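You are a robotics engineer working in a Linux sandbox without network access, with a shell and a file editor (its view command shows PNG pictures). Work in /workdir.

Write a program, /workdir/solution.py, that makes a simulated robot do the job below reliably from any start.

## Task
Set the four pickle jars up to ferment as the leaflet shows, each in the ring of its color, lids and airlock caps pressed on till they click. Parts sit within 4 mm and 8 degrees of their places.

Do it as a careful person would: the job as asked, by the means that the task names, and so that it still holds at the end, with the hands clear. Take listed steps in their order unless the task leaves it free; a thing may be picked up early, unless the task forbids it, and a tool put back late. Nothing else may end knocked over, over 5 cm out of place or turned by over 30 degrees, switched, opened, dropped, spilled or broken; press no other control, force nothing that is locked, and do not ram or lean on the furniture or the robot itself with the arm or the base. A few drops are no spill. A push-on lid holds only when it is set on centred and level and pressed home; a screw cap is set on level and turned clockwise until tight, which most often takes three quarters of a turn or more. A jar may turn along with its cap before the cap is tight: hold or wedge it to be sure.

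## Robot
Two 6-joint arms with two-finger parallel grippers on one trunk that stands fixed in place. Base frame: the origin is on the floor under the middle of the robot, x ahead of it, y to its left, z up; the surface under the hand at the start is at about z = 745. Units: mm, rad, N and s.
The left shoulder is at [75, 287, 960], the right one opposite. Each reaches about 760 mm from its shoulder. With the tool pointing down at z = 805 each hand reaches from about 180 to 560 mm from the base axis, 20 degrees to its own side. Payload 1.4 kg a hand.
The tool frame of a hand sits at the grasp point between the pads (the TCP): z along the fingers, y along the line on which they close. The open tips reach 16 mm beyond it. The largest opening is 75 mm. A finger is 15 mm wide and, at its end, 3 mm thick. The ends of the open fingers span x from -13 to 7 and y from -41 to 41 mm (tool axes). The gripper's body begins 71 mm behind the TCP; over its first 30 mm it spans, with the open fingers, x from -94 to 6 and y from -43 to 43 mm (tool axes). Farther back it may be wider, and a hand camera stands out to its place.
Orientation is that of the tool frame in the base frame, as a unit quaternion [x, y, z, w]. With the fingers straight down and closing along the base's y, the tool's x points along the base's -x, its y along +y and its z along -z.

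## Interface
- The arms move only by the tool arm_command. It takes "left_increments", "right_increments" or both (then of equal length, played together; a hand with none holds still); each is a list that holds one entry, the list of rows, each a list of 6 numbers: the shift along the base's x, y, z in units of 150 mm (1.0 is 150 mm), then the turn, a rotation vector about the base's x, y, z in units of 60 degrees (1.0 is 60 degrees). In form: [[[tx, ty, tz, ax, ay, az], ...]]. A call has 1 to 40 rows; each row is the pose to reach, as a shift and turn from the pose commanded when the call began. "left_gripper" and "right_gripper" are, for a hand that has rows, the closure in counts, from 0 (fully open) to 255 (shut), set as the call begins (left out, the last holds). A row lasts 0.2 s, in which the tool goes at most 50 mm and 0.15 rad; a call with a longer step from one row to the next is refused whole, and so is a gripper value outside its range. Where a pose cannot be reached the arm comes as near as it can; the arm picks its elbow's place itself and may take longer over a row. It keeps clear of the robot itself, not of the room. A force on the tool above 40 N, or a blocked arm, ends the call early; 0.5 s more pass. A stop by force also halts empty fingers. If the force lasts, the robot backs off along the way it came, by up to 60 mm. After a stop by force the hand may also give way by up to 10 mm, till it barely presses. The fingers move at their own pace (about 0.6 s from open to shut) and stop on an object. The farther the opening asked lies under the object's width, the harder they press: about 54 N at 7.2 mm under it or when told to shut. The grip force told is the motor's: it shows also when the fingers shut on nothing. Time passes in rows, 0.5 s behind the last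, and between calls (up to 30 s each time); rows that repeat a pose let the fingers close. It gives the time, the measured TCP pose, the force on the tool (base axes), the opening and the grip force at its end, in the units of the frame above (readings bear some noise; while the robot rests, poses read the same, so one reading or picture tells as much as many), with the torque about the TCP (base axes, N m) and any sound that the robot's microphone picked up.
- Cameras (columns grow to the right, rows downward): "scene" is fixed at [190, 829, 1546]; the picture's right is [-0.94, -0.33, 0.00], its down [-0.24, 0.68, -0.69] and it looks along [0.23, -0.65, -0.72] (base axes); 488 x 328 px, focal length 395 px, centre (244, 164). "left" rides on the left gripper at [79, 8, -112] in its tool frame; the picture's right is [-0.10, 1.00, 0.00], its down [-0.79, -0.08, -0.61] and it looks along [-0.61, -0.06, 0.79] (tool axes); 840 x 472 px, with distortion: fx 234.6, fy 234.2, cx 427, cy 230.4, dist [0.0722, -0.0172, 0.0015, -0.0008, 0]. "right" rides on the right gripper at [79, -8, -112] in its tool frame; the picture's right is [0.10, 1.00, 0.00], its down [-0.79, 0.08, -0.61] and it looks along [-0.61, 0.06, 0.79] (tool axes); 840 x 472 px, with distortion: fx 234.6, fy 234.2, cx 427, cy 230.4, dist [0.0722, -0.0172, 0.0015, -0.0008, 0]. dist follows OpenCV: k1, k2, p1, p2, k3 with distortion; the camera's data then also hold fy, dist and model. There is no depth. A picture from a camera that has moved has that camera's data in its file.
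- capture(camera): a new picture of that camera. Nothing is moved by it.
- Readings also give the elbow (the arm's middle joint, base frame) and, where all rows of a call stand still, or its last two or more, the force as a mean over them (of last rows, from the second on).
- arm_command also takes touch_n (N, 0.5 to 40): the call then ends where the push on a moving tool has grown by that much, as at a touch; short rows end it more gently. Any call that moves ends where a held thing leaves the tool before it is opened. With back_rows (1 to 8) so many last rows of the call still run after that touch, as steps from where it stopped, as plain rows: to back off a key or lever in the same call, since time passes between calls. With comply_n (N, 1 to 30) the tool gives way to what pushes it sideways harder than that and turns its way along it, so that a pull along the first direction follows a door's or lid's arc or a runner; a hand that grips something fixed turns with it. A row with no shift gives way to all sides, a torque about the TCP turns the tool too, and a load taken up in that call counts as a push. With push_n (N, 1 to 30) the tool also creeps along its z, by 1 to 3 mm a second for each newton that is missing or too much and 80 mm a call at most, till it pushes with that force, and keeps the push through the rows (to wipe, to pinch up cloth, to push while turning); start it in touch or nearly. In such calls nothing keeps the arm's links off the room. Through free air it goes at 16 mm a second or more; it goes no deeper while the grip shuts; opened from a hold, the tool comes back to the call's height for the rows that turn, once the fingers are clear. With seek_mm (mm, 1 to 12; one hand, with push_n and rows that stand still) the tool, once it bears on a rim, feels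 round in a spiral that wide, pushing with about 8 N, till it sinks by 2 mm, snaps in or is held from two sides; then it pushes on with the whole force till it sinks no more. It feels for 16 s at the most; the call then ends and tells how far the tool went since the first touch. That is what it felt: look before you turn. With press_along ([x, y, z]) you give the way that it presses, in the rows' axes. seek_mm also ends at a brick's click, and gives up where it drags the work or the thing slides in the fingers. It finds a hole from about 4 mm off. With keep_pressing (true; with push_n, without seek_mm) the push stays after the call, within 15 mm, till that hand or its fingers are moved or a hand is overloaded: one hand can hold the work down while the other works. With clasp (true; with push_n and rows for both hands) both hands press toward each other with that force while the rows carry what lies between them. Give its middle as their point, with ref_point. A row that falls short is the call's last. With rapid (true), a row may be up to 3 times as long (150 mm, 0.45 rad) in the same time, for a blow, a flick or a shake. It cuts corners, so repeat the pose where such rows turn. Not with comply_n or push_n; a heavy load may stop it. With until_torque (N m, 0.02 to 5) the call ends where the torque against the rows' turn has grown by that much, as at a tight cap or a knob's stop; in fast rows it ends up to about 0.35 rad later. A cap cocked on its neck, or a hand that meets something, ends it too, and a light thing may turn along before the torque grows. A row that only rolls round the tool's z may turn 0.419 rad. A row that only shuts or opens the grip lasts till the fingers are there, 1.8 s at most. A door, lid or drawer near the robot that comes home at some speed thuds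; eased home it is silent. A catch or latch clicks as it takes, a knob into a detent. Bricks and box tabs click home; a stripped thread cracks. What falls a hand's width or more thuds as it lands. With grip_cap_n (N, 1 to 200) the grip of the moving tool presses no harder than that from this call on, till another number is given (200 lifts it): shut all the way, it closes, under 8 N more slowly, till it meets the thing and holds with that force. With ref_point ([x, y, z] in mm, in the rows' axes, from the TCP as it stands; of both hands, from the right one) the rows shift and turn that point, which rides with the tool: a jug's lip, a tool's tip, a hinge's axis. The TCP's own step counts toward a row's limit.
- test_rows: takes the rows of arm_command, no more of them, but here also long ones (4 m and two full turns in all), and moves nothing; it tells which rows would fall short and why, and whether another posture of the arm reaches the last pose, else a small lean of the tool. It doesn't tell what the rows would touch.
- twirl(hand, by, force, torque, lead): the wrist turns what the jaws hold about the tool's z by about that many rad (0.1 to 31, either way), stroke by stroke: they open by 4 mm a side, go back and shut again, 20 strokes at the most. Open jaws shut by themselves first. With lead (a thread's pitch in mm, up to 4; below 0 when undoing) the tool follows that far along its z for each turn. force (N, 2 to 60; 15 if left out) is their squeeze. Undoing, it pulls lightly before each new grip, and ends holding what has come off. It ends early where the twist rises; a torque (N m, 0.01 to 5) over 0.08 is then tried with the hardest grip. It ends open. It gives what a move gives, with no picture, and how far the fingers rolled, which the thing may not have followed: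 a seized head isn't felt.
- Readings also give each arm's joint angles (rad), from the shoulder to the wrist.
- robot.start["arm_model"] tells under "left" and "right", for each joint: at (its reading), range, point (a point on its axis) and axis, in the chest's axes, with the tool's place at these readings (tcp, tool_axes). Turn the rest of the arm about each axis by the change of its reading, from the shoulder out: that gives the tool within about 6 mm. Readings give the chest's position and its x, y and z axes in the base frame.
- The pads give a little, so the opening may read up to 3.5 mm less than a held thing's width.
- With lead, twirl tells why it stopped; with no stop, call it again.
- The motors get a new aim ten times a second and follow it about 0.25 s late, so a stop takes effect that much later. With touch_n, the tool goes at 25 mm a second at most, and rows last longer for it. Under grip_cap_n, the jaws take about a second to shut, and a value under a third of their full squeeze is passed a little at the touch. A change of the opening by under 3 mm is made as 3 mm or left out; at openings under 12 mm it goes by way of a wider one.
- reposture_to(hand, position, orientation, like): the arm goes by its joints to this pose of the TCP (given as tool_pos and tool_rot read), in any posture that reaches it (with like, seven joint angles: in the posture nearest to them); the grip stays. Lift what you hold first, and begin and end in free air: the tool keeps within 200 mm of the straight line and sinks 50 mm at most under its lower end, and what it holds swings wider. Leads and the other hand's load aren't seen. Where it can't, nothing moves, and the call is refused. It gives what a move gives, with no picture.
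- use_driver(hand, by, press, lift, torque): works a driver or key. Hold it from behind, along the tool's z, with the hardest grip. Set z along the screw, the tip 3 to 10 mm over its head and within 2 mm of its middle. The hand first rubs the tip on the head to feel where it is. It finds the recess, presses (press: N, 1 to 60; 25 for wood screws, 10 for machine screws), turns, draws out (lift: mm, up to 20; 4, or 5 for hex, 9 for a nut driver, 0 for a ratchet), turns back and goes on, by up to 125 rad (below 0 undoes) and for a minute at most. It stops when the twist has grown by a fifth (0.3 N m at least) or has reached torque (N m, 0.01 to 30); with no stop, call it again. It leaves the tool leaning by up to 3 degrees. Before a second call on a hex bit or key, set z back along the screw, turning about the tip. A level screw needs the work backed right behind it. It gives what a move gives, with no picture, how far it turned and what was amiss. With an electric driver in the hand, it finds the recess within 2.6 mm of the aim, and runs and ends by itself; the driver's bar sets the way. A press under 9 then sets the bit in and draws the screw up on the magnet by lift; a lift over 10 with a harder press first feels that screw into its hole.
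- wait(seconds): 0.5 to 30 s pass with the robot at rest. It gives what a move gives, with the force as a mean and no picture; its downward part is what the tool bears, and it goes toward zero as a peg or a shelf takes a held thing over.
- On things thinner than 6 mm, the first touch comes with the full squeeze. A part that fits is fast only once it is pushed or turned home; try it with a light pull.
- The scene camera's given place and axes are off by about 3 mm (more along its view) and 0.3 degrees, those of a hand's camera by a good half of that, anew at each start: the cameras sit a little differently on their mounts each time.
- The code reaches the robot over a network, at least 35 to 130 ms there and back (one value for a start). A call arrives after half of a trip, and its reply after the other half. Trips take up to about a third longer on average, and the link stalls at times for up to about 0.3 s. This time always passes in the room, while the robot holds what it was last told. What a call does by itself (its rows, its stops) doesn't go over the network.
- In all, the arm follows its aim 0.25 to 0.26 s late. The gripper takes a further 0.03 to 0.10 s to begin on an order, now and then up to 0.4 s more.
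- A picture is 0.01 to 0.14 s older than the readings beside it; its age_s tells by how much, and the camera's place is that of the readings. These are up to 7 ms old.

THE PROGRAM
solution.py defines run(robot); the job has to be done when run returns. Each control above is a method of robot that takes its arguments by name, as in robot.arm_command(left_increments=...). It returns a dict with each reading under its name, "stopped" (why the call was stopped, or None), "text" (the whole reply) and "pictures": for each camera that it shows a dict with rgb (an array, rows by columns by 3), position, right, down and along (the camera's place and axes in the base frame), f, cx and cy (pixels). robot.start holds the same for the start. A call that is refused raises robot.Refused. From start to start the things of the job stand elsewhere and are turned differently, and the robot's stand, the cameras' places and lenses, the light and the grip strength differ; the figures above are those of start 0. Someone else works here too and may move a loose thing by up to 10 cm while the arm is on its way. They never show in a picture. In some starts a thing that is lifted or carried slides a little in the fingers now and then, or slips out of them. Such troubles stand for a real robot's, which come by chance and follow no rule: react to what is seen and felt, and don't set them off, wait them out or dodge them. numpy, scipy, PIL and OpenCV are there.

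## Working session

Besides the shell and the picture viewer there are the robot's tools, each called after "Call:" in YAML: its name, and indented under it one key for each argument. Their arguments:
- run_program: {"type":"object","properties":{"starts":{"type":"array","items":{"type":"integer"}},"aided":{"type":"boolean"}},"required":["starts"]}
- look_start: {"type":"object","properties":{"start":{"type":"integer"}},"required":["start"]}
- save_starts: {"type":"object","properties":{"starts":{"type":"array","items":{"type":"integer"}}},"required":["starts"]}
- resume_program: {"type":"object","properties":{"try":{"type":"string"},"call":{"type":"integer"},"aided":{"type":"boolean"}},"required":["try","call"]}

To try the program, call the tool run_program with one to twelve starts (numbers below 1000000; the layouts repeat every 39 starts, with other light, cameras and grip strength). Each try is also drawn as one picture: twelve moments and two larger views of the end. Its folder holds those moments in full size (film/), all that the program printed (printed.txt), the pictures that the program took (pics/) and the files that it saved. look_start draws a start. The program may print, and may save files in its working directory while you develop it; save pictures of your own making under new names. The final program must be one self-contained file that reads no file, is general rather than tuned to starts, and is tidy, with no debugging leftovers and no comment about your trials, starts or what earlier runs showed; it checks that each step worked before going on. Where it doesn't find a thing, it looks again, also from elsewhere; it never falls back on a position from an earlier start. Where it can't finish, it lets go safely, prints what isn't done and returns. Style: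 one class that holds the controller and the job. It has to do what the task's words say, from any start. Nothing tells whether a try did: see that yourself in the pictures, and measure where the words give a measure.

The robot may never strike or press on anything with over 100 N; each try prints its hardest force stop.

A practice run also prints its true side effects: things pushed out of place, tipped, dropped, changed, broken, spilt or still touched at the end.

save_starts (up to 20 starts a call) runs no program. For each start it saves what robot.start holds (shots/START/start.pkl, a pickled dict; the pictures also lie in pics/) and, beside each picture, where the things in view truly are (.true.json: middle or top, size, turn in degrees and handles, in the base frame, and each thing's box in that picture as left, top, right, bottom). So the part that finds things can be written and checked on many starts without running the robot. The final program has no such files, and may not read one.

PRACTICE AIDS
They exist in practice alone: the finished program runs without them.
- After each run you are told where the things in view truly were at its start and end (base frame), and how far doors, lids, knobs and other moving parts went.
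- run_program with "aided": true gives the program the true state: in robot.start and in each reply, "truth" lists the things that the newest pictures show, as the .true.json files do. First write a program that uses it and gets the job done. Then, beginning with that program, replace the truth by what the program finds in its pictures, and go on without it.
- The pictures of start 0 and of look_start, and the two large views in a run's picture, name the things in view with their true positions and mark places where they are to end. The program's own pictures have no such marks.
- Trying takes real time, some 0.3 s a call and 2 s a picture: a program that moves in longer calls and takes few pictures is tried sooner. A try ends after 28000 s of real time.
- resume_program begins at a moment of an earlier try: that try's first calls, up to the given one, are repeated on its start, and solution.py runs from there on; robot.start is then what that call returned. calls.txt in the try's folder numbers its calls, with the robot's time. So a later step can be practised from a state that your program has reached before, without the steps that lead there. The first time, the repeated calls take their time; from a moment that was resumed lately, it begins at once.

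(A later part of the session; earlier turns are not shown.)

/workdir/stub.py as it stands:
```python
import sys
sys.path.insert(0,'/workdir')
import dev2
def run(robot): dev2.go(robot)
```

```bash
cd /workdir; ls runs/031_start60 runs/031_start60/film; cat runs/031_start*/printed.txt; python3 -c "
import cv2
print(cv2.imread('runs/031_start60/film.png').shape)
import glob
for f in sorted(glob.glob('runs/031_start60/film/*')): print(f,cv2.imread(f).shape if f.endswith('png') else '')"
```

```text
runs/031_start60:
calls.txt
film
film.png
pics
printed.txt
solution.py

runs/031_start60/film:
00_0s.png
01_41s.png
02_84s.png
03_188s.png
04_276s.png
05_396s.png
06_548s.png
07_753s.png
08_1000s.png
09_1258s.png
10_1472s.png
11_1719s.png
Setback: the airlock does not show where it was
Setback: the airlock does not show where it was
Setback: the airlock does not show where it was
Setback: the airlock does not show where it was
Setback: no airlock is to be seen within reach
(1000, 1280, 3)
runs/031_start60/film/00_0s.png (400, 640, 3)
runs/031_start60/film/01_41s.png (400, 640, 3)
runs/031_start60/film/02_84s.png (400, 640, 3)
runs/031_start60/film/03_188s.png (400, 640, 3)
runs/031_start60/film/04_276s.png (400, 640, 3)
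runs/031_start60/film/05_396s.png (400, 640, 3)
runs/031_start60/film/06_548s.png (400, 640, 3)
runs/031_start60/film/07_753s.png (400, 640, 3)
runs/031_start60/film/08_1000s.png (400, 640, 3)
runs/031_start60/film/09_1258s.png (400, 640, 3)
runs/031_start60/film/10_1472s.png (400, 640, 3)
runs/031_start60/film/11_1719s.png (400, 640, 3)
```

View /workdir/runs/031_start60/film.png

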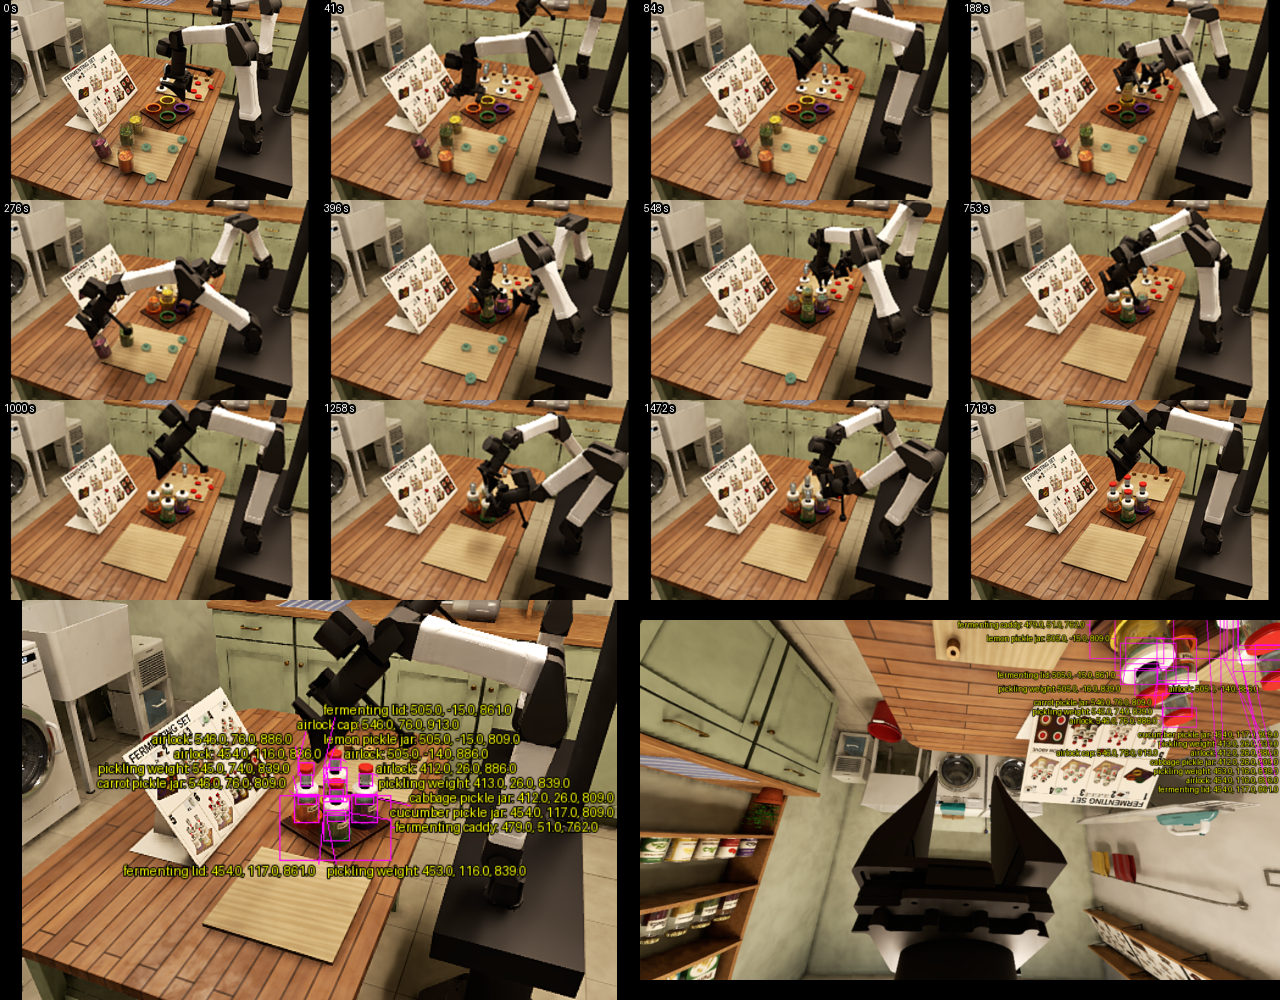

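```bash
cd /workdir; cat > ends.py <<'EOF'
import cv2,glob,sys,numpy as np
ims=[]
for d in sorted(glob.glob(f'runs/{sys.argv[1]}_start*'),key=lambda d:int(d.split('start')[1])):
    im=cv2.imread(sorted(glob.glob(d+'/film/*.png'))[-1])[110:330,230:480]
    im=cv2.resize(im,None,fx=1.8,fy=1.8,interpolation=cv2.INTER_CUBIC);cv2.putText(im,d.split('start')[1],(5,22),0,0.8,(255,255,255),2);ims.append(im)
n=3 if len(ims)<=6 else 4
while len(ims)%n: ims.append(0*ims[0])
cv2.imwrite('v/a.png',np.vstack([np.hstack(ims[i:i+n]) for i in range(0,len(ims),n)]))
EOF
python3 ends.py 031; for d in runs/031_start*; do echo $d $(grep -c snap $d/calls.txt); done; head -5 runs/031_start60/calls.txt; ls runs/031_start60/pics | wc -l; ls runs/031_start60/pics | tail -4
```

```text
runs/031_start49 0
runs/031_start52 0
runs/031_start60 0
runs/031_start63 0
runs/031_start67 0
runs/031_start68 0
1 2.9 s arm_command
2 5.9 s arm_command
3 10.6 s arm_command
4 10.8 s capture
5 13.7 s arm_command
642
825_left.json
825_left.png
826_right.json
826_right.png
```

View /workdir/v/a.png

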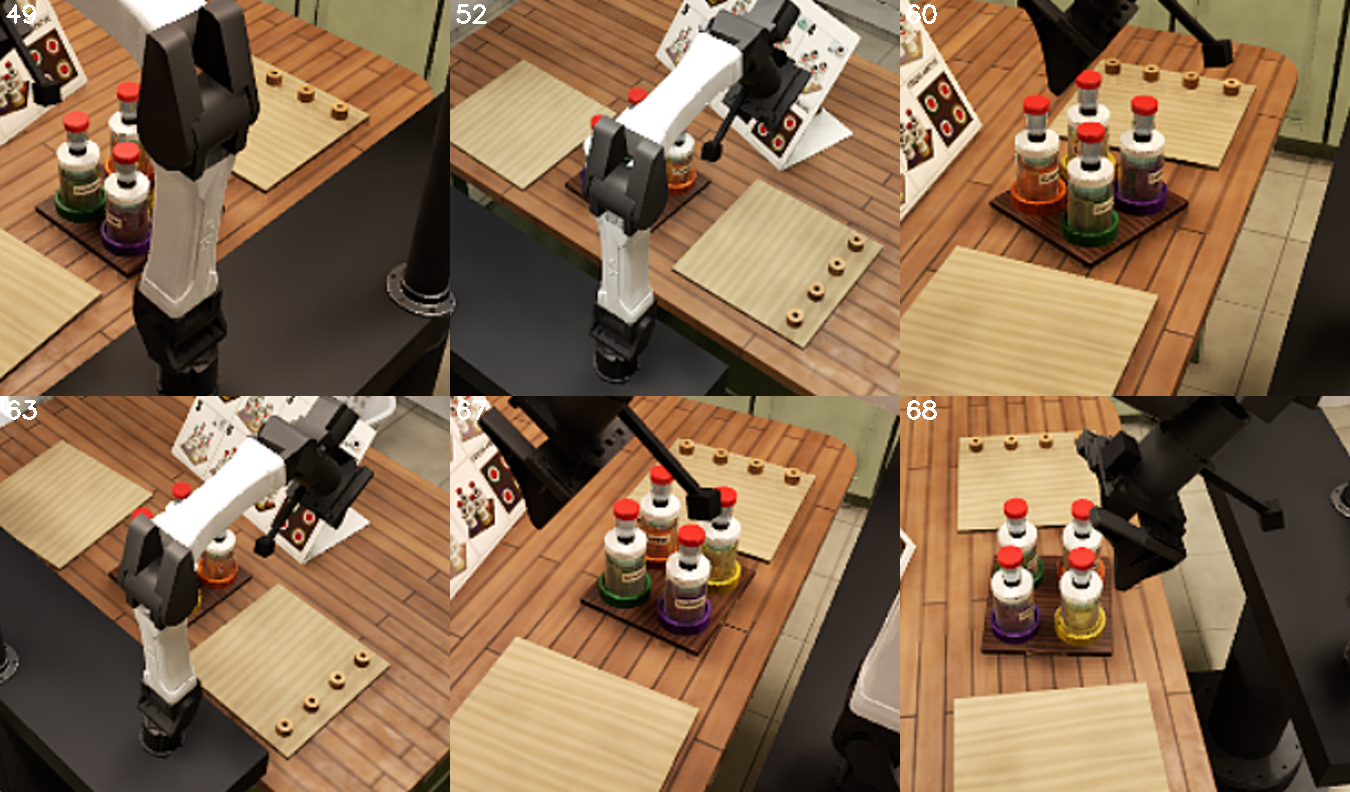

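```bash
cd /workdir; cat > ends2.py <<'EOF'
import cv2,glob,sys,numpy as np
ims=[]
for k in sys.argv[2:]:
    d=f'runs/{sys.argv[1]}_start{k}'
    fs=sorted(glob.glob(d+'/pics/*.png'),key=lambda f:int(f.split('/')[-1].split('_')[0]))[-2:]
    r=np.hstack([cv2.rotate(cv2.imread(f),cv2.ROTATE_180)[60:472,90:750] for f in fs]);cv2.putText(r,k,(5,22),0,0.8,(255,255,255),2);ims.append(r)
cv2.imwrite('v/a.png',np.vstack(ims))
EOF
python3 ends2.py 031 49 52 63; cp stub.py solution.py
```

```text
(no output)
```

View /workdir/v/a.png

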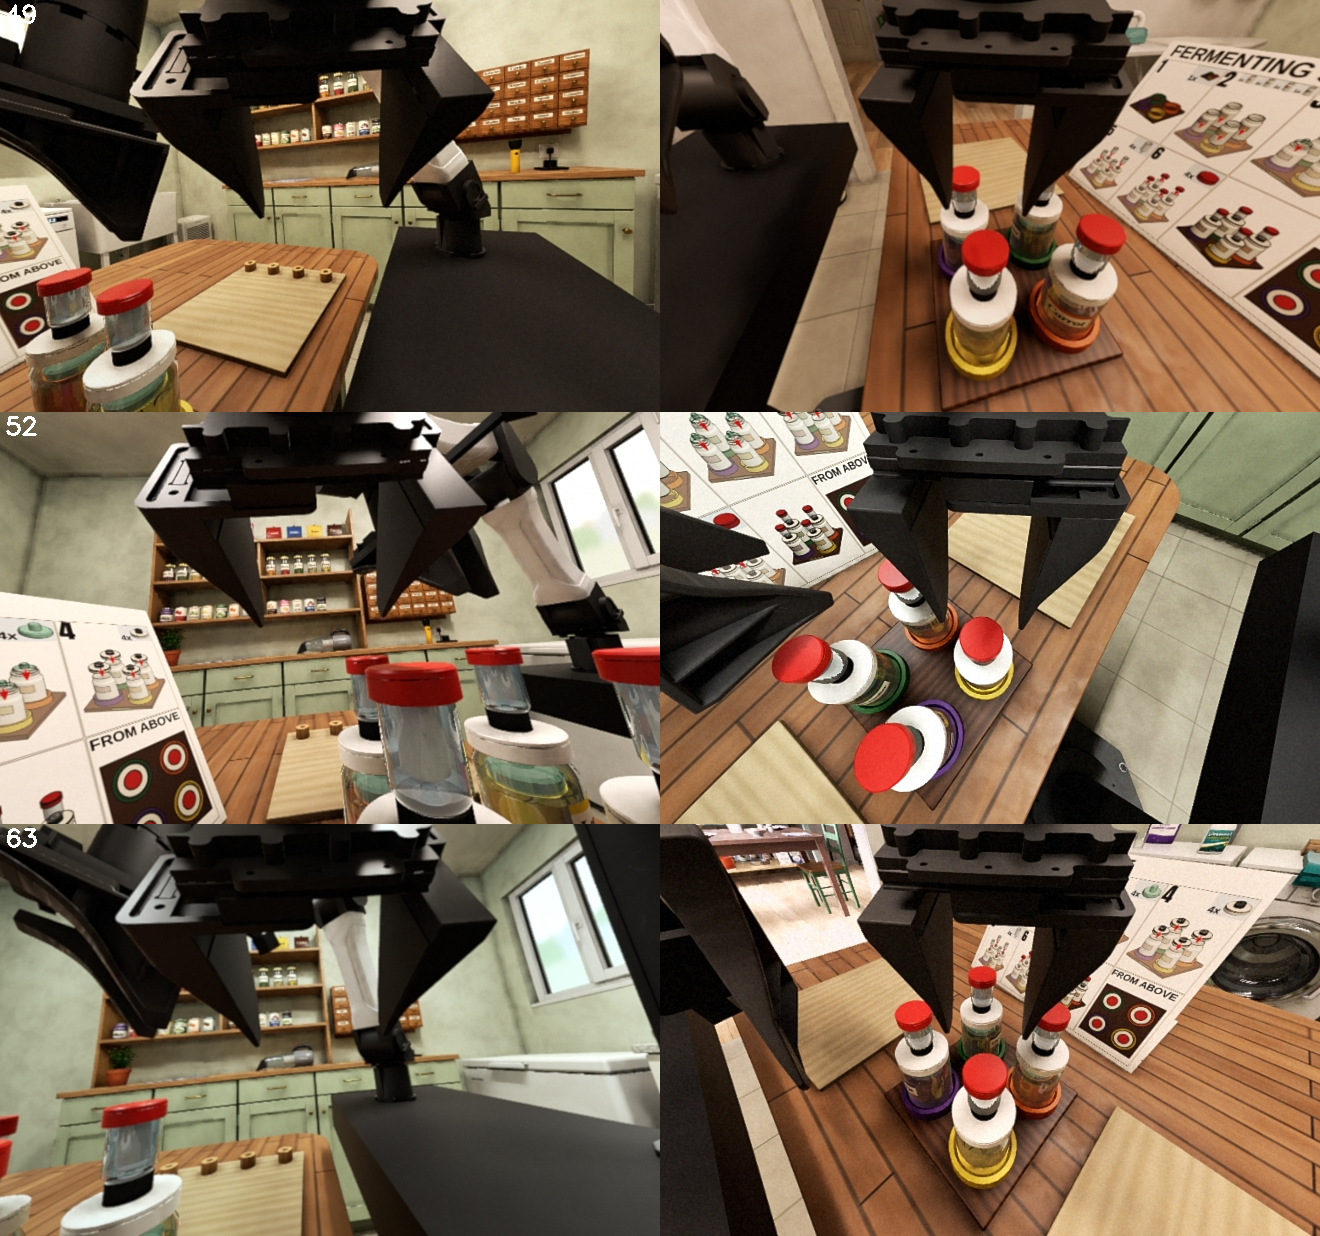

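Call:
run_program:
  starts: [60,64,70,73,74,75,76,116]
  aided: true

```text
start 60: the program ran to its end; ended at 1809 s after 805 calls; force stops 0; side effects: none; picture: runs/032_start60/film.png
truly, at the start (base frame, mm): fermenting caddy middle [479.0, 51.0, 762.0], turned -24.0 degrees; cucumber pickle jar middle [560.0, 340.0, 804.0], turned -80.0 degrees; pickling weight middle [470.0, 340.0, 768.0], turned -90.0 degrees; airlock middle [638.0, -379.0, 775.0], turned -96.0 degrees; carrot pickle jar middle [497.0, 468.0, 804.0], turned -61.0 degrees; pickling weight middle [342.0, 238.0, 768.0], turned -9.0 degrees; airlock middle [505.0, -335.0, 787.0], turned -90.0 degrees; cabbage pickle jar middle [628.0, 435.0, 801.0], turned -65.0 degrees; pickling weight middle [389.0, 486.0, 764.0], turned 91.0 degrees; airlock middle [629.0, -330.0, 775.0], turned 12.0 degrees; lemon pickle jar middle [560.0, 250.0, 804.0], turned -115.0 degrees; pickling weight middle [361.0, 309.0, 768.0], turned 13.0 degrees; airlock middle [531.0, -405.0, 775.0], turned -139.0 degrees; fermenting lid middle [580.0, -132.0, 768.0], turned -9.0 degrees; airlock cap middle [365.0, -130.0, 761.0], turned -90.0 degrees; fermenting lid middle [602.0, -239.0, 768.0], turned 146.0 degrees
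truly, at the end (base frame, mm): fermenting caddy middle [479.0, 51.0, 762.0], turned -24.0 degrees; cucumber pickle jar middle [454.0, 117.0, 809.0], turned -110.0 degrees; pickling weight middle [412.0, 26.0, 839.0], turned -129.0 degrees; airlock middle [545.0, 76.0, 886.0], turned -47.0 degrees; carrot pickle jar middle [545.0, 76.0, 809.0], turned -110.0 degrees; pickling weight middle [546.0, 75.0, 839.0], turned -19.0 degrees; airlock middle [413.0, 26.0, 886.0], turned -40.0 degrees; cabbage pickle jar middle [413.0, 26.0, 809.0], turned -105.0 degrees; pickling weight middle [453.0, 116.0, 839.0], turned 1.0 degrees; airlock middle [504.0, -15.0, 886.0], turned 43.0 degrees; lemon pickle jar middle [504.0, -15.0, 809.0], turned -164.0 degrees; pickling weight middle [504.0, -17.0, 839.0], turned -15.0 degrees; airlock middle [454.0, 117.0, 886.0], turned -88.0 degrees; fermenting lid middle [454.0, 117.0, 861.0], turned 24.0 degrees; airlock cap middle [454.0, 117.0, 913.0], turned -50.0 degrees; fermenting lid middle [413.0, 26.0, 861.0], turned 176.0 degrees
Setback: the airlock does not show where it was
Setback: the airlock does not show where it was
Setback: no airlock is to be seen within reach
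Setback: no airlock is to be seen within reach
Setback: the airlock does not show where it was
END [5, 5, 5, 5] calls 805 t 1809 cpu 294

start 64: the program ran to its end; ended at 1192 s after 591 calls; force stops 0; side effects: none; picture: runs/032_start64/film.png
truly, at the start (base frame, mm): fermenting caddy middle [440.0, 50.0, 762.0], turned -90.0 degrees; cucumber pickle jar middle [530.0, 365.0, 804.0], turned -64.0 degrees; pickling weight middle [389.0, 318.0, 768.0], turned 66.0 degrees; airlock middle [274.0, -402.0, 775.0], turned -16.0 degrees; carrot pickle jar middle [388.0, 430.0, 804.0], turned -29.0 degrees; pickling weight middle [386.0, 229.0, 768.0], turned 5.0 degrees; airlock middle [528.0, -381.0, 775.0], turned -1.0 degrees; cabbage pickle jar middle [512.0, 483.0, 804.0], turned 18.0 degrees; pickling weight middle [297.0, 363.0, 768.0], turned 75.0 degrees; airlock middle [354.0, -329.0, 785.0], turned -163.0 degrees; lemon pickle jar middle [555.0, 279.0, 804.0], turned -99.0 degrees; pickling weight middle [321.0, 288.0, 768.0], turned 177.0 degrees; airlock middle [292.0, -281.0, 785.0], turned 9.0 degrees; fermenting lid middle [577.0, -143.0, 764.0], turned -153.0 degrees; airlock cap middle [306.0, -107.0, 761.0], turned 60.0 degrees; fermenting lid middle [510.0, -240.0, 768.0], turned -90.0 degrees
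truly, at the end (base frame, mm): fermenting caddy middle [440.0, 50.0, 762.0], turned -90.0 degrees; cucumber pickle jar middle [490.0, 99.0, 809.0], turned -134.0 degrees; pickling weight middle [388.0, 1.0, 839.0], turned 29.0 degrees; airlock middle [390.0, 99.0, 886.0], turned 104.0 degrees; carrot pickle jar middle [490.0, -1.0, 809.0], turned -79.0 degrees; pickling weight middle [490.0, 0.0, 839.0], turned -24.0 degrees; airlock middle [490.0, 0.0, 886.0], turned 59.0 degrees; cabbage pickle jar middle [390.0, 99.0, 809.0], turned -25.0 degrees; pickling weight middle [390.0, 98.0, 839.0], turned 5.0 degrees; airlock middle [490.0, 100.0, 886.0], turned -113.0 degrees; lemon pickle jar middle [390.0, 0.0, 809.0], turned -128.0 degrees; pickling weight middle [489.0, 99.0, 839.0], turned 157.0 degrees; airlock middle [389.0, 0.0, 886.0], turned 8.0 degrees; fermenting lid middle [390.0, 0.0, 861.0], turned -122.0 degrees; airlock cap middle [490.0, 100.0, 913.0], turned 141.0 degrees; fermenting lid middle [490.0, -1.0, 861.0], turned -60.0 degrees
END [5, 5, 5, 5] calls 591 t 1192 cpu 117

start 70: the program ran to its end; ended at 1176 s after 582 calls; force stops 0; side effects: none; picture: runs/032_start70/film.png
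truly, at the start (base frame, mm): fermenting caddy middle [411.0, 48.0, 762.0], turned -87.0 degrees; cucumber pickle jar middle [529.0, 330.0, 804.0], turned 2.0 degrees; pickling weight middle [421.0, 345.0, 768.0], turned -88.0 degrees; airlock middle [554.0, -320.0, 785.0], turned -75.0 degrees; carrot pickle jar middle [432.0, 468.0, 804.0], turned -38.0 degrees; pickling weight middle [355.0, 225.0, 768.0], turned 149.0 degrees; airlock middle [489.0, -384.0, 775.0], turned -40.0 degrees; cabbage pickle jar middle [555.0, 461.0, 804.0], turned -63.0 degrees; pickling weight middle [274.0, 292.0, 765.0], turned -179.0 degrees; airlock middle [275.0, -276.0, 775.0], turned -114.0 degrees; lemon pickle jar middle [544.0, 218.0, 804.0], turned 135.0 degrees; pickling weight middle [290.0, 357.0, 768.0], turned 16.0 degrees; airlock middle [426.0, -337.0, 785.0], turned 14.0 degrees; fermenting lid middle [539.0, -112.0, 766.0], turned 14.0 degrees; airlock cap middle [290.0, -157.0, 761.0], turned -91.0 degrees; fermenting lid middle [554.0, -207.0, 768.0], turned 0.0 degrees
truly, at the end (base frame, mm): fermenting caddy middle [411.0, 48.0, 762.0], turned -87.0 degrees; cucumber pickle jar middle [458.0, 100.0, 809.0], turned -17.0 degrees; pickling weight middle [462.0, 0.0, 839.0], turned -139.0 degrees; airlock middle [358.0, 96.0, 886.0], turned -27.0 degrees; carrot pickle jar middle [463.0, 0.0, 809.0], turned -98.0 degrees; pickling weight middle [457.0, 100.0, 839.0], turned 130.0 degrees; airlock middle [464.0, 0.0, 886.0], turned 10.0 degrees; cabbage pickle jar middle [358.0, 95.0, 809.0], turned -113.0 degrees; pickling weight middle [358.0, 94.0, 839.0], turned 102.0 degrees; airlock middle [458.0, 100.0, 886.0], turned -74.0 degrees; lemon pickle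 jar middle [364.0, -4.0, 809.0], turned 106.0 degrees; pickling weight middle [364.0, -3.0, 839.0], turned -73.0 degrees; airlock middle [364.0, -4.0, 886.0], turned 64.0 degrees; fermenting lid middle [364.0, -4.0, 861.0], turned 17.0 degrees; airlock cap middle [458.0, 100.0, 913.0], turned -51.0 degrees; fermenting lid middle [463.0, 0.0, 861.0], turned 28.0 degrees
END [5, 5, 5, 5] calls 582 t 1176 cpu 144

start 73: the program ran to its end; ended at 579 s after 272 calls; force stops 0; side effects: none; picture: runs/032_start73/film.png
truly, at the start (base frame, mm): fermenting caddy middle [542.0, 37.0, 762.0], turned -159.0 degrees; cucumber pickle jar middle [615.0, 324.0, 804.0], turned -79.0 degrees; pickling weight middle [525.0, 323.0, 768.0], turned -89.0 degrees; airlock middle [608.0, -384.0, 775.0], turned -41.0 degrees; carrot pickle jar middle [524.0, 413.0, 804.0], turned -104.0 degrees; pickling weight middle [415.0, 263.0, 768.0], turned 87.0 degrees; airlock middle [448.0, -288.0, 785.0], turned -178.0 degrees; cabbage pickle jar middle [651.0, 413.0, 804.0], turned 121.0 degrees; pickling weight middle [422.0, 433.0, 768.0], turned -144.0 degrees; airlock middle [396.0, -407.0, 775.0], turned 58.0 degrees; lemon pickle jar middle [644.0, 238.0, 804.0], turned 108.0 degrees; pickling weight middle [424.0, 346.0, 768.0], turned -133.0 degrees; airlock middle [538.0, -385.0, 775.0], turned -160.0 degrees; fermenting lid middle [610.0, -150.0, 768.0], turned -90.0 degrees; airlock cap middle [394.0, -133.0, 761.0], turned 26.0 degrees; fermenting lid middle [665.0, -257.0, 767.0], turned 34.0 degrees
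truly, at the end (base frame, mm): fermenting caddy middle [542.0, 37.0, 762.0], turned -159.0 degrees; cucumber pickle jar middle [607.0, 8.0, 809.0], turned -109.0 degrees; pickling weight middle [572.0, 100.0, 839.0], turned -119.0 degrees; airlock middle [608.0, -384.0, 775.0], turned -41.0 degrees; carrot pickle jar middle [513.0, -28.0, 809.0], turned -154.0 degrees; pickling weight middle [607.0, 6.0, 839.0], turned 57.0 degrees; airlock middle [448.0, -288.0, 785.0], turned -178.0 degrees; cabbage pickle jar middle [571.0, 101.0, 809.0], turned 91.0 degrees; pickling weight middle [443.0, 268.0, 768.0], turned -169.0 degrees; lemon pickle jar middle [477.0, 65.0, 809.0], turned 79.0 degrees; pickling weight middle [513.0, -28.0, 839.0], turned -172.0 degrees; airlock middle [538.0, -385.0, 775.0], turned -160.0 degrees; fermenting lid middle [610.0, -150.0, 768.0], turned -90.0 degrees; airlock cap middle [394.0, -133.0, 761.0], turned 26.0 degrees; fermenting lid middle [665.0, -257.0, 767.0], turned 34.0 degrees; airlock cap middle [455.0, -178.0, 761.0], turned -90.0 degrees
Setback: right hand out of reach, approached as far as the arm can
Setback: left hand out of reach, approached as far as the arm can
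Setback: left hand out of reach, approached as far as the arm can
Setback: left hand out of reach, approached as far as the arm can
Setback: left hand out of reach, approached as far as the arm can
Setback: left hand out of reach, approached as far as the arm can
Setback: left hand out of reach, approached as far as the arm can
Setback: left hand out of reach, approached as far as the arm can
Setback: left hand out of reach, approached as far as the arm can
Not done in the green ring: lid, airlock, cap
Not done in the orange ring: lid, airlock, cap
Not done in the purple ring: lid, airlock, cap
Not done in the yellow ring: weight, lid, airlock, cap
END [2, 2, 2, 1] calls 272 t 579 cpu 86

start 74: the program ran to its end; ended at 1346 s after 655 calls; force stops 0; side effects: none; picture: runs/032_start74/film.png
truly, at the start (base frame, mm): fermenting caddy middle [490.0, 50.0, 762.0], turned -90.0 degrees; cucumber pickle jar middle [562.0, 340.0, 804.0], turned -80.0 degrees; pickling weight middle [472.0, 340.0, 768.0], turned -90.0 degrees; airlock middle [629.0, -344.0, 775.0], turned -81.0 degrees; carrot pickle jar middle [472.0, 430.0, 804.0], turned -105.0 degrees; pickling weight middle [493.0, 251.0, 768.0], turned 75.0 degrees; airlock middle [447.0, -383.0, 775.0], turned -4.0 degrees; cabbage pickle jar middle [631.0, 452.0, 800.0], turned 35.0 degrees; pickling weight middle [349.0, 431.0, 768.0], turned -161.0 degrees; airlock middle [384.0, -317.0, 785.0], turned 125.0 degrees; lemon pickle jar middle [572.0, 185.0, 800.0], turned -75.0 degrees; pickling weight middle [388.0, 320.0, 768.0], turned -42.0 degrees; airlock middle [483.0, -300.0, 785.0], turned 110.0 degrees; fermenting lid middle [547.0, -141.0, 768.0], turned -84.0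 degrees; airlock cap middle [337.0, -146.0, 761.0], turned -17.0 degrees; fermenting lid middle [592.0, -232.0, 768.0], turned -15.0 degrees
truly, at the end (base frame, mm): fermenting caddy middle [490.0, 50.0, 762.0], turned -90.0 degrees; cucumber pickle jar middle [540.0, 100.0, 809.0], turned -142.0 degrees; pickling weight middle [440.0, 99.0, 839.0], turned -119.0 degrees; airlock middle [541.0, -1.0, 886.0], turned -52.0 degrees; carrot pickle jar middle [541.0, -1.0, 809.0], turned -154.0 degrees; pickling weight middle [541.0, -2.0, 839.0], turned 44.0 degrees; airlock middle [440.0, 99.0, 886.0], turned 65.0 degrees; cabbage pickle jar middle [440.0, 99.0, 809.0], turned -6.0 degrees; pickling weight middle [439.0, 0.0, 839.0], turned 138.0 degrees; airlock middle [439.0, 0.0, 886.0], turned 143.0 degrees; lemon pickle jar middle [440.0, 0.0, 809.0], turned -31.0 degrees; pickling weight middle [539.0, 99.0, 839.0], turned -74.0 degrees; airlock middle [541.0, 99.0, 886.0], turned 151.0 degrees; fermenting lid middle [540.0, 100.0, 861.0], turned -68.0 degrees; airlock cap middle [541.0, 99.0, 913.0], turned 13.0 degrees; fermenting lid middle [541.0, -1.0, 861.0], turned 6.0 degrees
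Setback: the weight does not show where it was
END [5, 5, 5, 5] calls 655 t 1346 cpu 161

start 75: the program ran to its end; ended at 1294 s after 632 calls; force stops 0; side effects: none; picture: runs/032_start75/film.png
truly, at the start (base frame, mm): fermenting caddy middle [482.0, 2.0, 762.0], turned -180.0 degrees; cucumber pickle jar middle [593.0, 242.0, 804.0], turned -62.0 degrees; pickling weight middle [514.0, 285.0, 768.0], turned -90.0 degrees; airlock middle [627.0, -405.0, 760.0], turned -116.0 degrees; carrot pickle jar middle [510.0, 402.0, 804.0], turned -179.0 degrees; pickling weight middle [433.0, 205.0, 768.0], turned -96.0 degrees; airlock middle [439.0, -326.0, 770.0], turned -147.0 degrees; cabbage pickle jar middle [616.0, 407.0, 804.0], turned 161.0 degrees; pickling weight middle [424.0, 376.0, 768.0], turned -90.0 degrees; airlock middle [342.0, -407.0, 785.0], turned 122.0 degrees; lemon pickle jar middle [621.0, 151.0, 804.0], turned 0.0 degrees; pickling weight middle [363.0, 310.0, 765.0], turned 118.0 degrees; airlock middle [481.0, -445.0, 775.0], turned -17.0 degrees; fermenting lid middle [555.0, -199.0, 768.0], turned -89.0 degrees; airlock cap middle [333.0, -204.0, 761.0], turned -156.0 degrees; fermenting lid middle [584.0, -285.0, 768.0], turned -112.0 degrees
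truly, at the end (base frame, mm): fermenting caddy middle [482.0, 2.0, 762.0], turned -180.0 degrees; cucumber pickle jar middle [532.0, -48.0, 809.0], turned -101.0 degrees; pickling weight middle [432.0, -49.0, 839.0], turned -130.0 degrees; airlock middle [432.0, -48.0, 886.0], turned 12.0 degrees; carrot pickle jar middle [433.0, -48.0, 809.0], turned 131.0 degrees; pickling weight middle [532.0, -48.0, 839.0], turned -115.0 degrees; airlock middle [433.0, 53.0, 886.0], turned 126.0 degrees; cabbage pickle jar middle [532.0, 53.0, 809.0], turned 100.0 degrees; pickling weight middle [531.0, 53.0, 839.0], turned -133.0 degrees; airlock middle [532.0, -48.0, 886.0], turned 152.0 degrees; lemon pickle jar middle [432.0, 53.0, 809.0], turned -20.0 degrees; pickling weight middle [432.0, 53.0, 839.0], turned 92.0 degrees; airlock middle [532.0, 53.0, 886.0], turned 23.0 degrees; fermenting lid middle [532.0, 53.0, 861.0], turned -61.0 degrees; airlock cap middle [532.0, 53.0, 913.0], turned -126.0 degrees; fermenting lid middle [432.0, 53.0, 861.0], turned -73.0 degrees
END [5, 5, 5, 5] calls 632 t 1294 cpu 118

start 76: the program ran to its end; ended at 1630 s after 781 calls; force stops 0; side effects: pj lid1 on the floor; picture: runs/032_start76/film.png
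truly, at the start (base frame, mm): fermenting caddy middle [411.0, -111.0, 762.0], turned -88.0 degrees; cucumber pickle jar middle [550.0, 160.0, 804.0], turned -173.0 degrees; pickling weight middle [419.0, 182.0, 768.0], turned 117.0 degrees; airlock middle [387.0, -537.0, 760.0], turned -180.0 degrees; carrot pickle jar middle [428.0, 318.0, 804.0], turned 37.0 degrees; pickling weight middle [391.0, 80.0, 768.0], turned 62.0 degrees; airlock middle [440.0, -559.0, 775.0], turned 27.0 degrees; cabbage pickle jar middle [529.0, 303.0, 804.0], turned -22.0 degrees; pickling weight middle [339.0, 319.0, 768.0], turned 22.0 degrees; airlock middle [275.0, -435.0, 775.0], turned 12.0 degrees; lemon pickle jar middle [581.0, 58.0, 800.0], turned -83.0 degrees; pickling weight middle [346.0, 204.0, 768.0], turned -98.0 degrees; airlock middle [290.0, -508.0, 785.0], turned 31.0 degrees; fermenting lid middle [572.0, -274.0, 764.0], turned 2.0 degrees; airlock cap middle [285.0, -261.0, 758.0], turned -150.0 degrees; fermenting lid middle [549.0, -401.0, 768.0], turned 13.0 degrees
truly, at the end (base frame, mm): fermenting caddy middle [407.0, -113.0, 762.0], turned -89.0 degrees; cucumber pickle jar middle [456.0, -63.0, 809.0], turned 166.0 degrees; pickling weight middle [457.0, -64.0, 839.0], turned 97.0 degrees; airlock middle [393.0, -354.0, 770.0], turned -54.0 degrees; carrot pickle jar middle [459.0, -163.0, 809.0], turned -15.0 degrees; pickling weight middle [457.0, -163.0, 839.0], turned 33.0 degrees; airlock middle [456.0, -63.0, 886.0], turned 86.0 degrees; cabbage pickle jar middle [357.0, -65.0, 809.0], turned -84.0 degrees; airlock middle [458.0, -162.0, 886.0], turned 92.0 degrees; lemon pickle jar middle [350.0, -170.0, 815.0], turned -127.0 degrees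; pickling weight middle [343.0, -177.0, 843.0], turned -143.0 degrees; airlock middle [357.0, -65.0, 886.0], turned 90.0 degrees; fermenting lid middle [336.0, -243.0, 13.0], turned 170.0 degrees; airlock cap middle [286.0, -261.0, 758.0], turned -148.0 degrees; fermenting lid middle [459.0, -163.0, 861.0], turned 42.0 degrees; airlock cap middle [355.0, -328.0, 761.0], turned -90.0 degrees
Setback: right hand out of reach, approached as far as the arm can
Setback: the weight has to be taken anew
Setback: no weight is to be seen within reach
Setback: no weight is to be seen within reach
Setback: no weight is to be seen within reach
Setback: no weight is to be seen within reach
Setback: no weight is to be seen within reach
Setback: no weight is to be seen within reach
Not done in the green ring: cap
Not done in the orange ring: cap
Not done in the purple ring: cap
Not done in the yellow ring: weight, lid, airlock, cap
END [4, 4, 4, 1] calls 781 t 1630 cpu 206

start 116: the program ran to its end; ended at 1358 s after 670 calls; force stops 0; side effects: none; picture: runs/032_start116/film.png
truly, at the start (base frame, mm): fermenting caddy middle [512.0, -83.0, 762.0], turned 79.0 degrees; cucumber pickle jar middle [613.0, 193.0, 804.0], turned -80.0 degrees; pickling weight middle [489.0, 157.0, 768.0], turned -165.0 degrees; airlock middle [677.0, -451.0, 775.0], turned 14.0 degrees; carrot pickle jar middle [524.0, 283.0, 804.0], turned -105.0 degrees; pickling weight middle [395.0, 121.0, 768.0], turned 17.0 degrees; airlock middle [590.0, -451.0, 785.0], turned 115.0 degrees; cabbage pickle jar middle [650.0, 323.0, 804.0], turned 172.0 degrees; pickling weight middle [412.0, 275.0, 768.0], turned 26.0 degrees; airlock middle [401.0, -418.0, 785.0],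 turned 82.0 degrees; lemon pickle jar middle [638.0, 107.0, 804.0], turned 80.0 degrees; pickling weight middle [388.0, 195.0, 768.0], turned 110.0 degrees; airlock middle [576.0, -544.0, 775.0], turned 142.0 degrees; fermenting lid middle [614.0, -264.0, 768.0], turned -58.0 degrees; airlock cap middle [381.0, -248.0, 756.0], turned -175.0 degrees; fermenting lid middle [631.0, -358.0, 768.0], turned 27.0 degrees
truly, at the end (base frame, mm): fermenting caddy middle [512.0, -83.0, 762.0], turned 79.0 degrees; cucumber pickle jar middle [454.0, -124.0, 809.0], turned -119.0 degrees; pickling weight middle [453.0, -124.0, 839.0], turned 166.0 degrees; airlock middle [454.0, -123.0, 886.0], turned 54.0 degrees; carrot pickle jar middle [471.0, -25.0, 809.0], turned -135.0 degrees; pickling weight middle [551.0, -142.0, 839.0], turned -14.0 degrees; airlock middle [571.0, -43.0, 886.0], turned 165.0 degrees; cabbage pickle jar middle [552.0, -143.0, 809.0], turned 132.0 degrees; pickling weight middle [471.0, -26.0, 839.0], turned -3.0 degrees; airlock middle [552.0, -143.0, 886.0], turned 122.0 degrees; lemon pickle jar middle [570.0, -44.0, 809.0], turned 21.0 degrees; pickling weight middle [569.0, -43.0, 839.0], turned 70.0 degrees; airlock middle [471.0, -25.0, 886.0], turned -160.0 degrees; fermenting lid middle [570.0, -44.0, 861.0], turned -40.0 degrees; airlock cap middle [454.0, -123.0, 913.0], turned -113.0 degrees; fermenting lid middle [454.0, -124.0, 861.0], turned 56.0 degrees
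Setback: something holds the right hand back
END [5, 5, 5, 5] calls 670 t 1358 cpu 148
```

```bash
cd /workdir; cp runs/031_start60/solution.py solution.py; grep -n -B9 -A3 "out of reach" runs/032_start73/log.txt | cut -c1-260 | head -120
```

```text
109-    pressed True
110-    sits 244 True [54] [ 0.9 -1.4  0.7] 1.2deg
111-244 FETCH weight left [426.8 425.2 768.6] tilt 0 lean 13 w16 h33 gap 14.0 t=522 cpu=84
112-    sight 247 [0.2 0.1 0. ] 0.5deg [57] hv [-2.1 -0.7 -2.9]
113-    sight 249 [0.2 0.1 0. ] 0.2deg [59] hv [-0.3 -0.2  0.5]
114-    down miss [ 0.3 -0.4  0.1] F [0.4 1.2 3.8] trim [ 2.2 -5.2 -2.8 -3.5  1.4  7.6] [ 1  1  1 -1  1  1]
115-    lift 253 [0. 0. 0.] 0.0deg [67] 67 1
116-    width 14.3 grip [ 0.6 -1.3 -0. ]
117-253 DELIVER weight yellow left lean 13 drop 0 gap 3.7
118:!! Setback: right hand out of reach, approached as far as the arm can
119-255 SURVEY 
120:!! Setback: left hand out of reach, approached as far as the arm can
121-256 SURVEY 
122:!! Setback: left hand out of reach, approached as far as the arm can
123-257 SURVEY 
124:!! Setback: left hand out of reach, approached as far as the arm can
125-258 SURVEY 
126:!! Setback: left hand out of reach, approached as far as the arm can
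127-259 SURVEY 
128:!! Setback: left hand out of reach, approached as far as the arm can
129-260 SURVEY 
130:!! Setback: left hand out of reach, approached as far as the arm can
131-261 SURVEY 
132:!! Setback: left hand out of reach, approached as far as the arm can
133:!! Setback: left hand out of reach, approached as far as the arm can
134-263 PUT DOWN
135-    down miss [-0.9 -1.   2. ] F [-0.9 -0.6  9.9] trim [ -4.4 -13.6   5.6 -11.9  -7.   -0.8] [ 1  1  1 -1  1  1]
136-!! Not done in the green ring: lid, airlock, cap
```

```bash
cd /workdir; grep -n -E "^[0-9]+ |!!|EXTRA|sits|pressed" runs/032_start76/log.txt | cut -c1-170 | head -130
```

```text
1:0 SURVEY 
3:48 FETCH jar left [434.2 311.1 803.9] tilt 1 lean 37 w60 h60 gap 14.0 t=89 cpu=53
8:55 DELIVER jar orange left lean 37 drop 0 gap 14.0
16:    pressed False
22:    pressed False
27:    pressed False
33:    pressed True
34:    sits 110 True [61] [ 0.8 -0.8  0.2] 0.9deg
35:110 FETCH jar left [581.8  46.7 799.8] tilt 15 lean 45 w60 h61 gap 12.5 t=229 cpu=60
42:122 DELIVER jar yellow left lean 44 drop 0 gap 14.0
52:    pressed True
53:    sits 149 True [64] [ 1.4 -1.8 -0.2] 0.2deg
54:149 FETCH jar left [553.1 150.3 803.7] tilt 1 lean 21 w60 h60 gap 14.0 t=308 cpu=69
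61:160 DELIVER jar green left lean 21 drop 0 gap 14.0
69:    pressed True
70:    sits 180 True [54] [ 1.1 -0.9  0.4] 1.2deg
71:180 FETCH jar left [534.7 294.1 803.9] tilt 1 lean 13 w60 h60 gap 14.0 t=370 cpu=73
76:188 DELIVER jar purple left lean 13 drop 0 gap 14.0
85:    pressed True
86:    sits 212 True [53] [ 0.9  0.3 -0.1] 1.3deg
87:212 FETCH weight right [392.6  72.5 768.5] tilt 0 lean 13 w16 h33 gap 14.0 t=432 cpu=78
92:220 DELIVER weight orange right lean 13 drop 0 gap 4.1
99:    pressed True
100:    sits 239 True [43] [-1.7 -1.3  0.7] 3.0deg
101:239 FETCH weight left [349.4 197.9 768.4] tilt 0 lean 29 w16 h32 gap 14.0 t=486 cpu=82
106:246 DELIVER weight yellow left lean 29 drop 7 gap 4.9
112:    pressed False
118:    pressed True
119:    sits 273 True [41] [ 1.6 -0.9 -0.3] 1.9deg
120:273 FETCH weight left [422.8 174.4 768.4] tilt 0 lean 29 w16 h32 gap 14.0 t=552 cpu=87
126:282 DELIVER weight green left lean 29 drop 0 gap 2.7
131:    pressed True
132:    sits 295 True [58] [ 0.7 -1.6 -0.3] 1.0deg
133:295 FETCH weight left [345.1 313.4 768.4] tilt 0 lean 13 w16 h33 gap 14.0 t=596 cpu=92
139:304 DELIVER weight purple left lean 13 drop 0 gap 3.9
146:    pressed False
151:    pressed True
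152:    sits 332 True [47] [ 0.6 -0.2 -1. ] 0.8deg
153:332 FETCH lid right [ 413.8 -308.3  767.6] tilt 0 lean 13 w25 h33 gap 14.0 t=665 cpu=97
158:339 DELIVER lid green right lean 13 drop 0 gap 5.2
167:    EXTRA 358 {'heard': 'snap'}
169:    pressed True
170:    sits 362 True [82] [-0.3 -0.5 -0.1] 1.0deg
171:362 FETCH lid right [ 540.9 -412.   767.6] tilt 1 lean 13 w25 h33 gap 14.0 t=722 cpu=99
176:369 DELIVER lid orange right lean 13 drop 0 gap 6.6
183:    EXTRA 383 {'heard': 'snap'}
185:    pressed True
186:    sits 387 True [80] [-0.3 -0.6 -0.4] 0.6deg
187:387 FETCH lid right [ 412.  -398.4  767.6] tilt 0 lean 13 w25 h33 gap 14.0 t=766 cpu=102
193:396 DELIVER lid purple right lean 13 drop 0 gap 6.3
200:    EXTRA 411 {'heard': 'snap'}
202:    pressed True
203:    sits 415 True [75] [ 1.2  1.3 -0.6] 0.5deg
204:415 FETCH lid right [ 566.7 -285.2  764. ] tilt 12 lean 29 w25 h32 gap 14.0 t=820 cpu=104
209:422 DELIVER lid yellow right lean 29 drop 0 gap 7.8
216:    EXTRA 434 {'heard': 'snap'}
218:    pressed True
219:    sits 438 True [81] [ 0.   1.2 -0.2] 0.5deg
220:438 FETCH airlock right [ 428.4 -567.9  775.2] tilt 0 lean 13 w30 h45 gap 14.0 t=863 cpu=107
225:445 DELIVER airlock green right lean 13 drop 0 gap 11.6
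232:    pressed True
233:    sits 460 True [55] [ 0.6  0.2 -0.2] 0.5deg
234:460 FETCH airlock right [ 265.8 -440.3  775. ] tilt 0 lean 13 w30 h45 gap 14.0 t=910 cpu=111
240:469 DELIVER airlock orange right lean 13 drop 0 gap 11.6
248:    pressed True
249:    sits 487 True [62] [ 0.9 -1.1 -1.1] 0.5deg
250:487 FETCH airlock right [ 279.4 -513.7  784.9] tilt 0 lean 13 w30 h45 gap 10.2 t=963 cpu=113
255:494 DELIVER airlock purple right lean 13 drop 0 gap 13.3
264:    pressed True
265:    sits 516 True [62] [ 1.7 -0.6 -1.9] 1.0deg
266:516 FETCH airlock right [ 377.3 -545.2  758.8] tilt 90 lean 61 w30 h45 gap 14.0 t=1024 cpu=118
271:523 DELIVER airlock yellow right lean 61 drop 0 gap 14.0
279:!! Setback: right hand out of reach, approached as far as the arm can
280:537 SURVEY 
281:    EXTRA 538 {'heard': 'pop'}
282:    EXTRA 541 {'heard': 'thud'}
283:    sits 559 True [58] [-0.3  2.   0.3] 1.3deg
284:    sits 559 True [62] [-0.1  1.7  0.1] 0.6deg
285:    sits 559 True [56] [1.3 1.8 0.2] 0.3deg
286:    sits 559 False [32] [0.4 1.3 1.1] 0.7deg
287:    sits 559 False [15] [1.9 2.1 0.4] 0.6deg
288:    sits 559 True [35] [-0.5 -2.4 -1. ] 0.7deg
290:559 PUT DOWN
292:!! Setback: the weight has to be taken anew
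293:564 SURVEY 
294:    sits 605 True [59] [ 0.3  0.7 -0.3] 0.7deg
295:    sits 605 True [61] [-0.4  0.8 -0.2] 0.5deg
296:    sits 605 True [60] [ 0.6  0.4 -0.2] 0.8deg
297:    sits 605 True [35] [0.9 2.5 1.6] 1.1deg
299:!! Setback: no weight is to be seen within reach
300:605 SURVEY 
301:    sits 643 True [60] [ 0.1  0.2 -0.3] 0.7deg
302:    sits 643 True [62] [-0.3  0.7  0. ] 0.3deg
303:    sits 643 True [55] [ 0.4  0.1 -0.2] 1.0deg
304:    sits 643 True [38] [-0.6 -0.1 -1.2] 2.0deg
306:!! Setback: no weight is to be seen within reach
307:643 SURVEY 
308:    sits 677 True [63] [-0.   0.  -0.3] 1.0deg
309:    sits 677 True [63] [-0.4  0.7  0.1] 0.4deg
310:    sits 677 True [59] [0.3 0.1 0.1] 0.1deg
311:    sits 677 True [39] [0.4 1.8 1.7] 0.6deg
313:!! Setback: no weight is to be seen within reach
314:677 SURVEY 
315:    sits 709 True [64] [-0.2  0.4 -0.2] 1.4deg
316:    sits 709 True [62] [-0.5  0.7 -0.1] 0.9deg
317:    sits 709 True [60] [-0.  -0.2 -0.1] 0.7deg
318:    sits 709 True [38] [-0.2 -0.5  0.7] 0.7deg
320:!! Setback: no weight is to be seen within reach
321:709 SURVEY 
322:    sits 743 True [60] [-0.1  0.2 -0.4] 1.3deg
323:    sits 743 True [62] [-0.3  0.6 -0.2] 1.3deg
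324:    sits 743 True [59] [ 0.2  0.  -0.1] 0.5deg
325:    sits 743 True [38] [-1.1 -1.6 -0.9] 0.3deg
327:!! Setback: no weight is to be seen within reach
328:743 SURVEY 
329:    sits 779 True [62] [-0.3  0.2 -0.3] 0.9deg
330:    sits 779 True [59] [-0.4  0.7 -0.2] 0.5deg
331:    sits 779 True [59] [-0.1 -0.3 -0.2] 0.2deg
332:    sits 779 True [37] [-1.6 -0.3 -0.2] 1.8deg
334:!! Setback: no weight is to be seen within reach
335:!! Not done in the green ring: cap
336:!! Not done in the orange ring: cap
337:!! Not done in the purple ring: cap
338:!! Not done in the yellow ring: weight, lid, airlock, cap
339:!! END [4, 4, 4, 1] calls 781 t 1630 cpu 206
```

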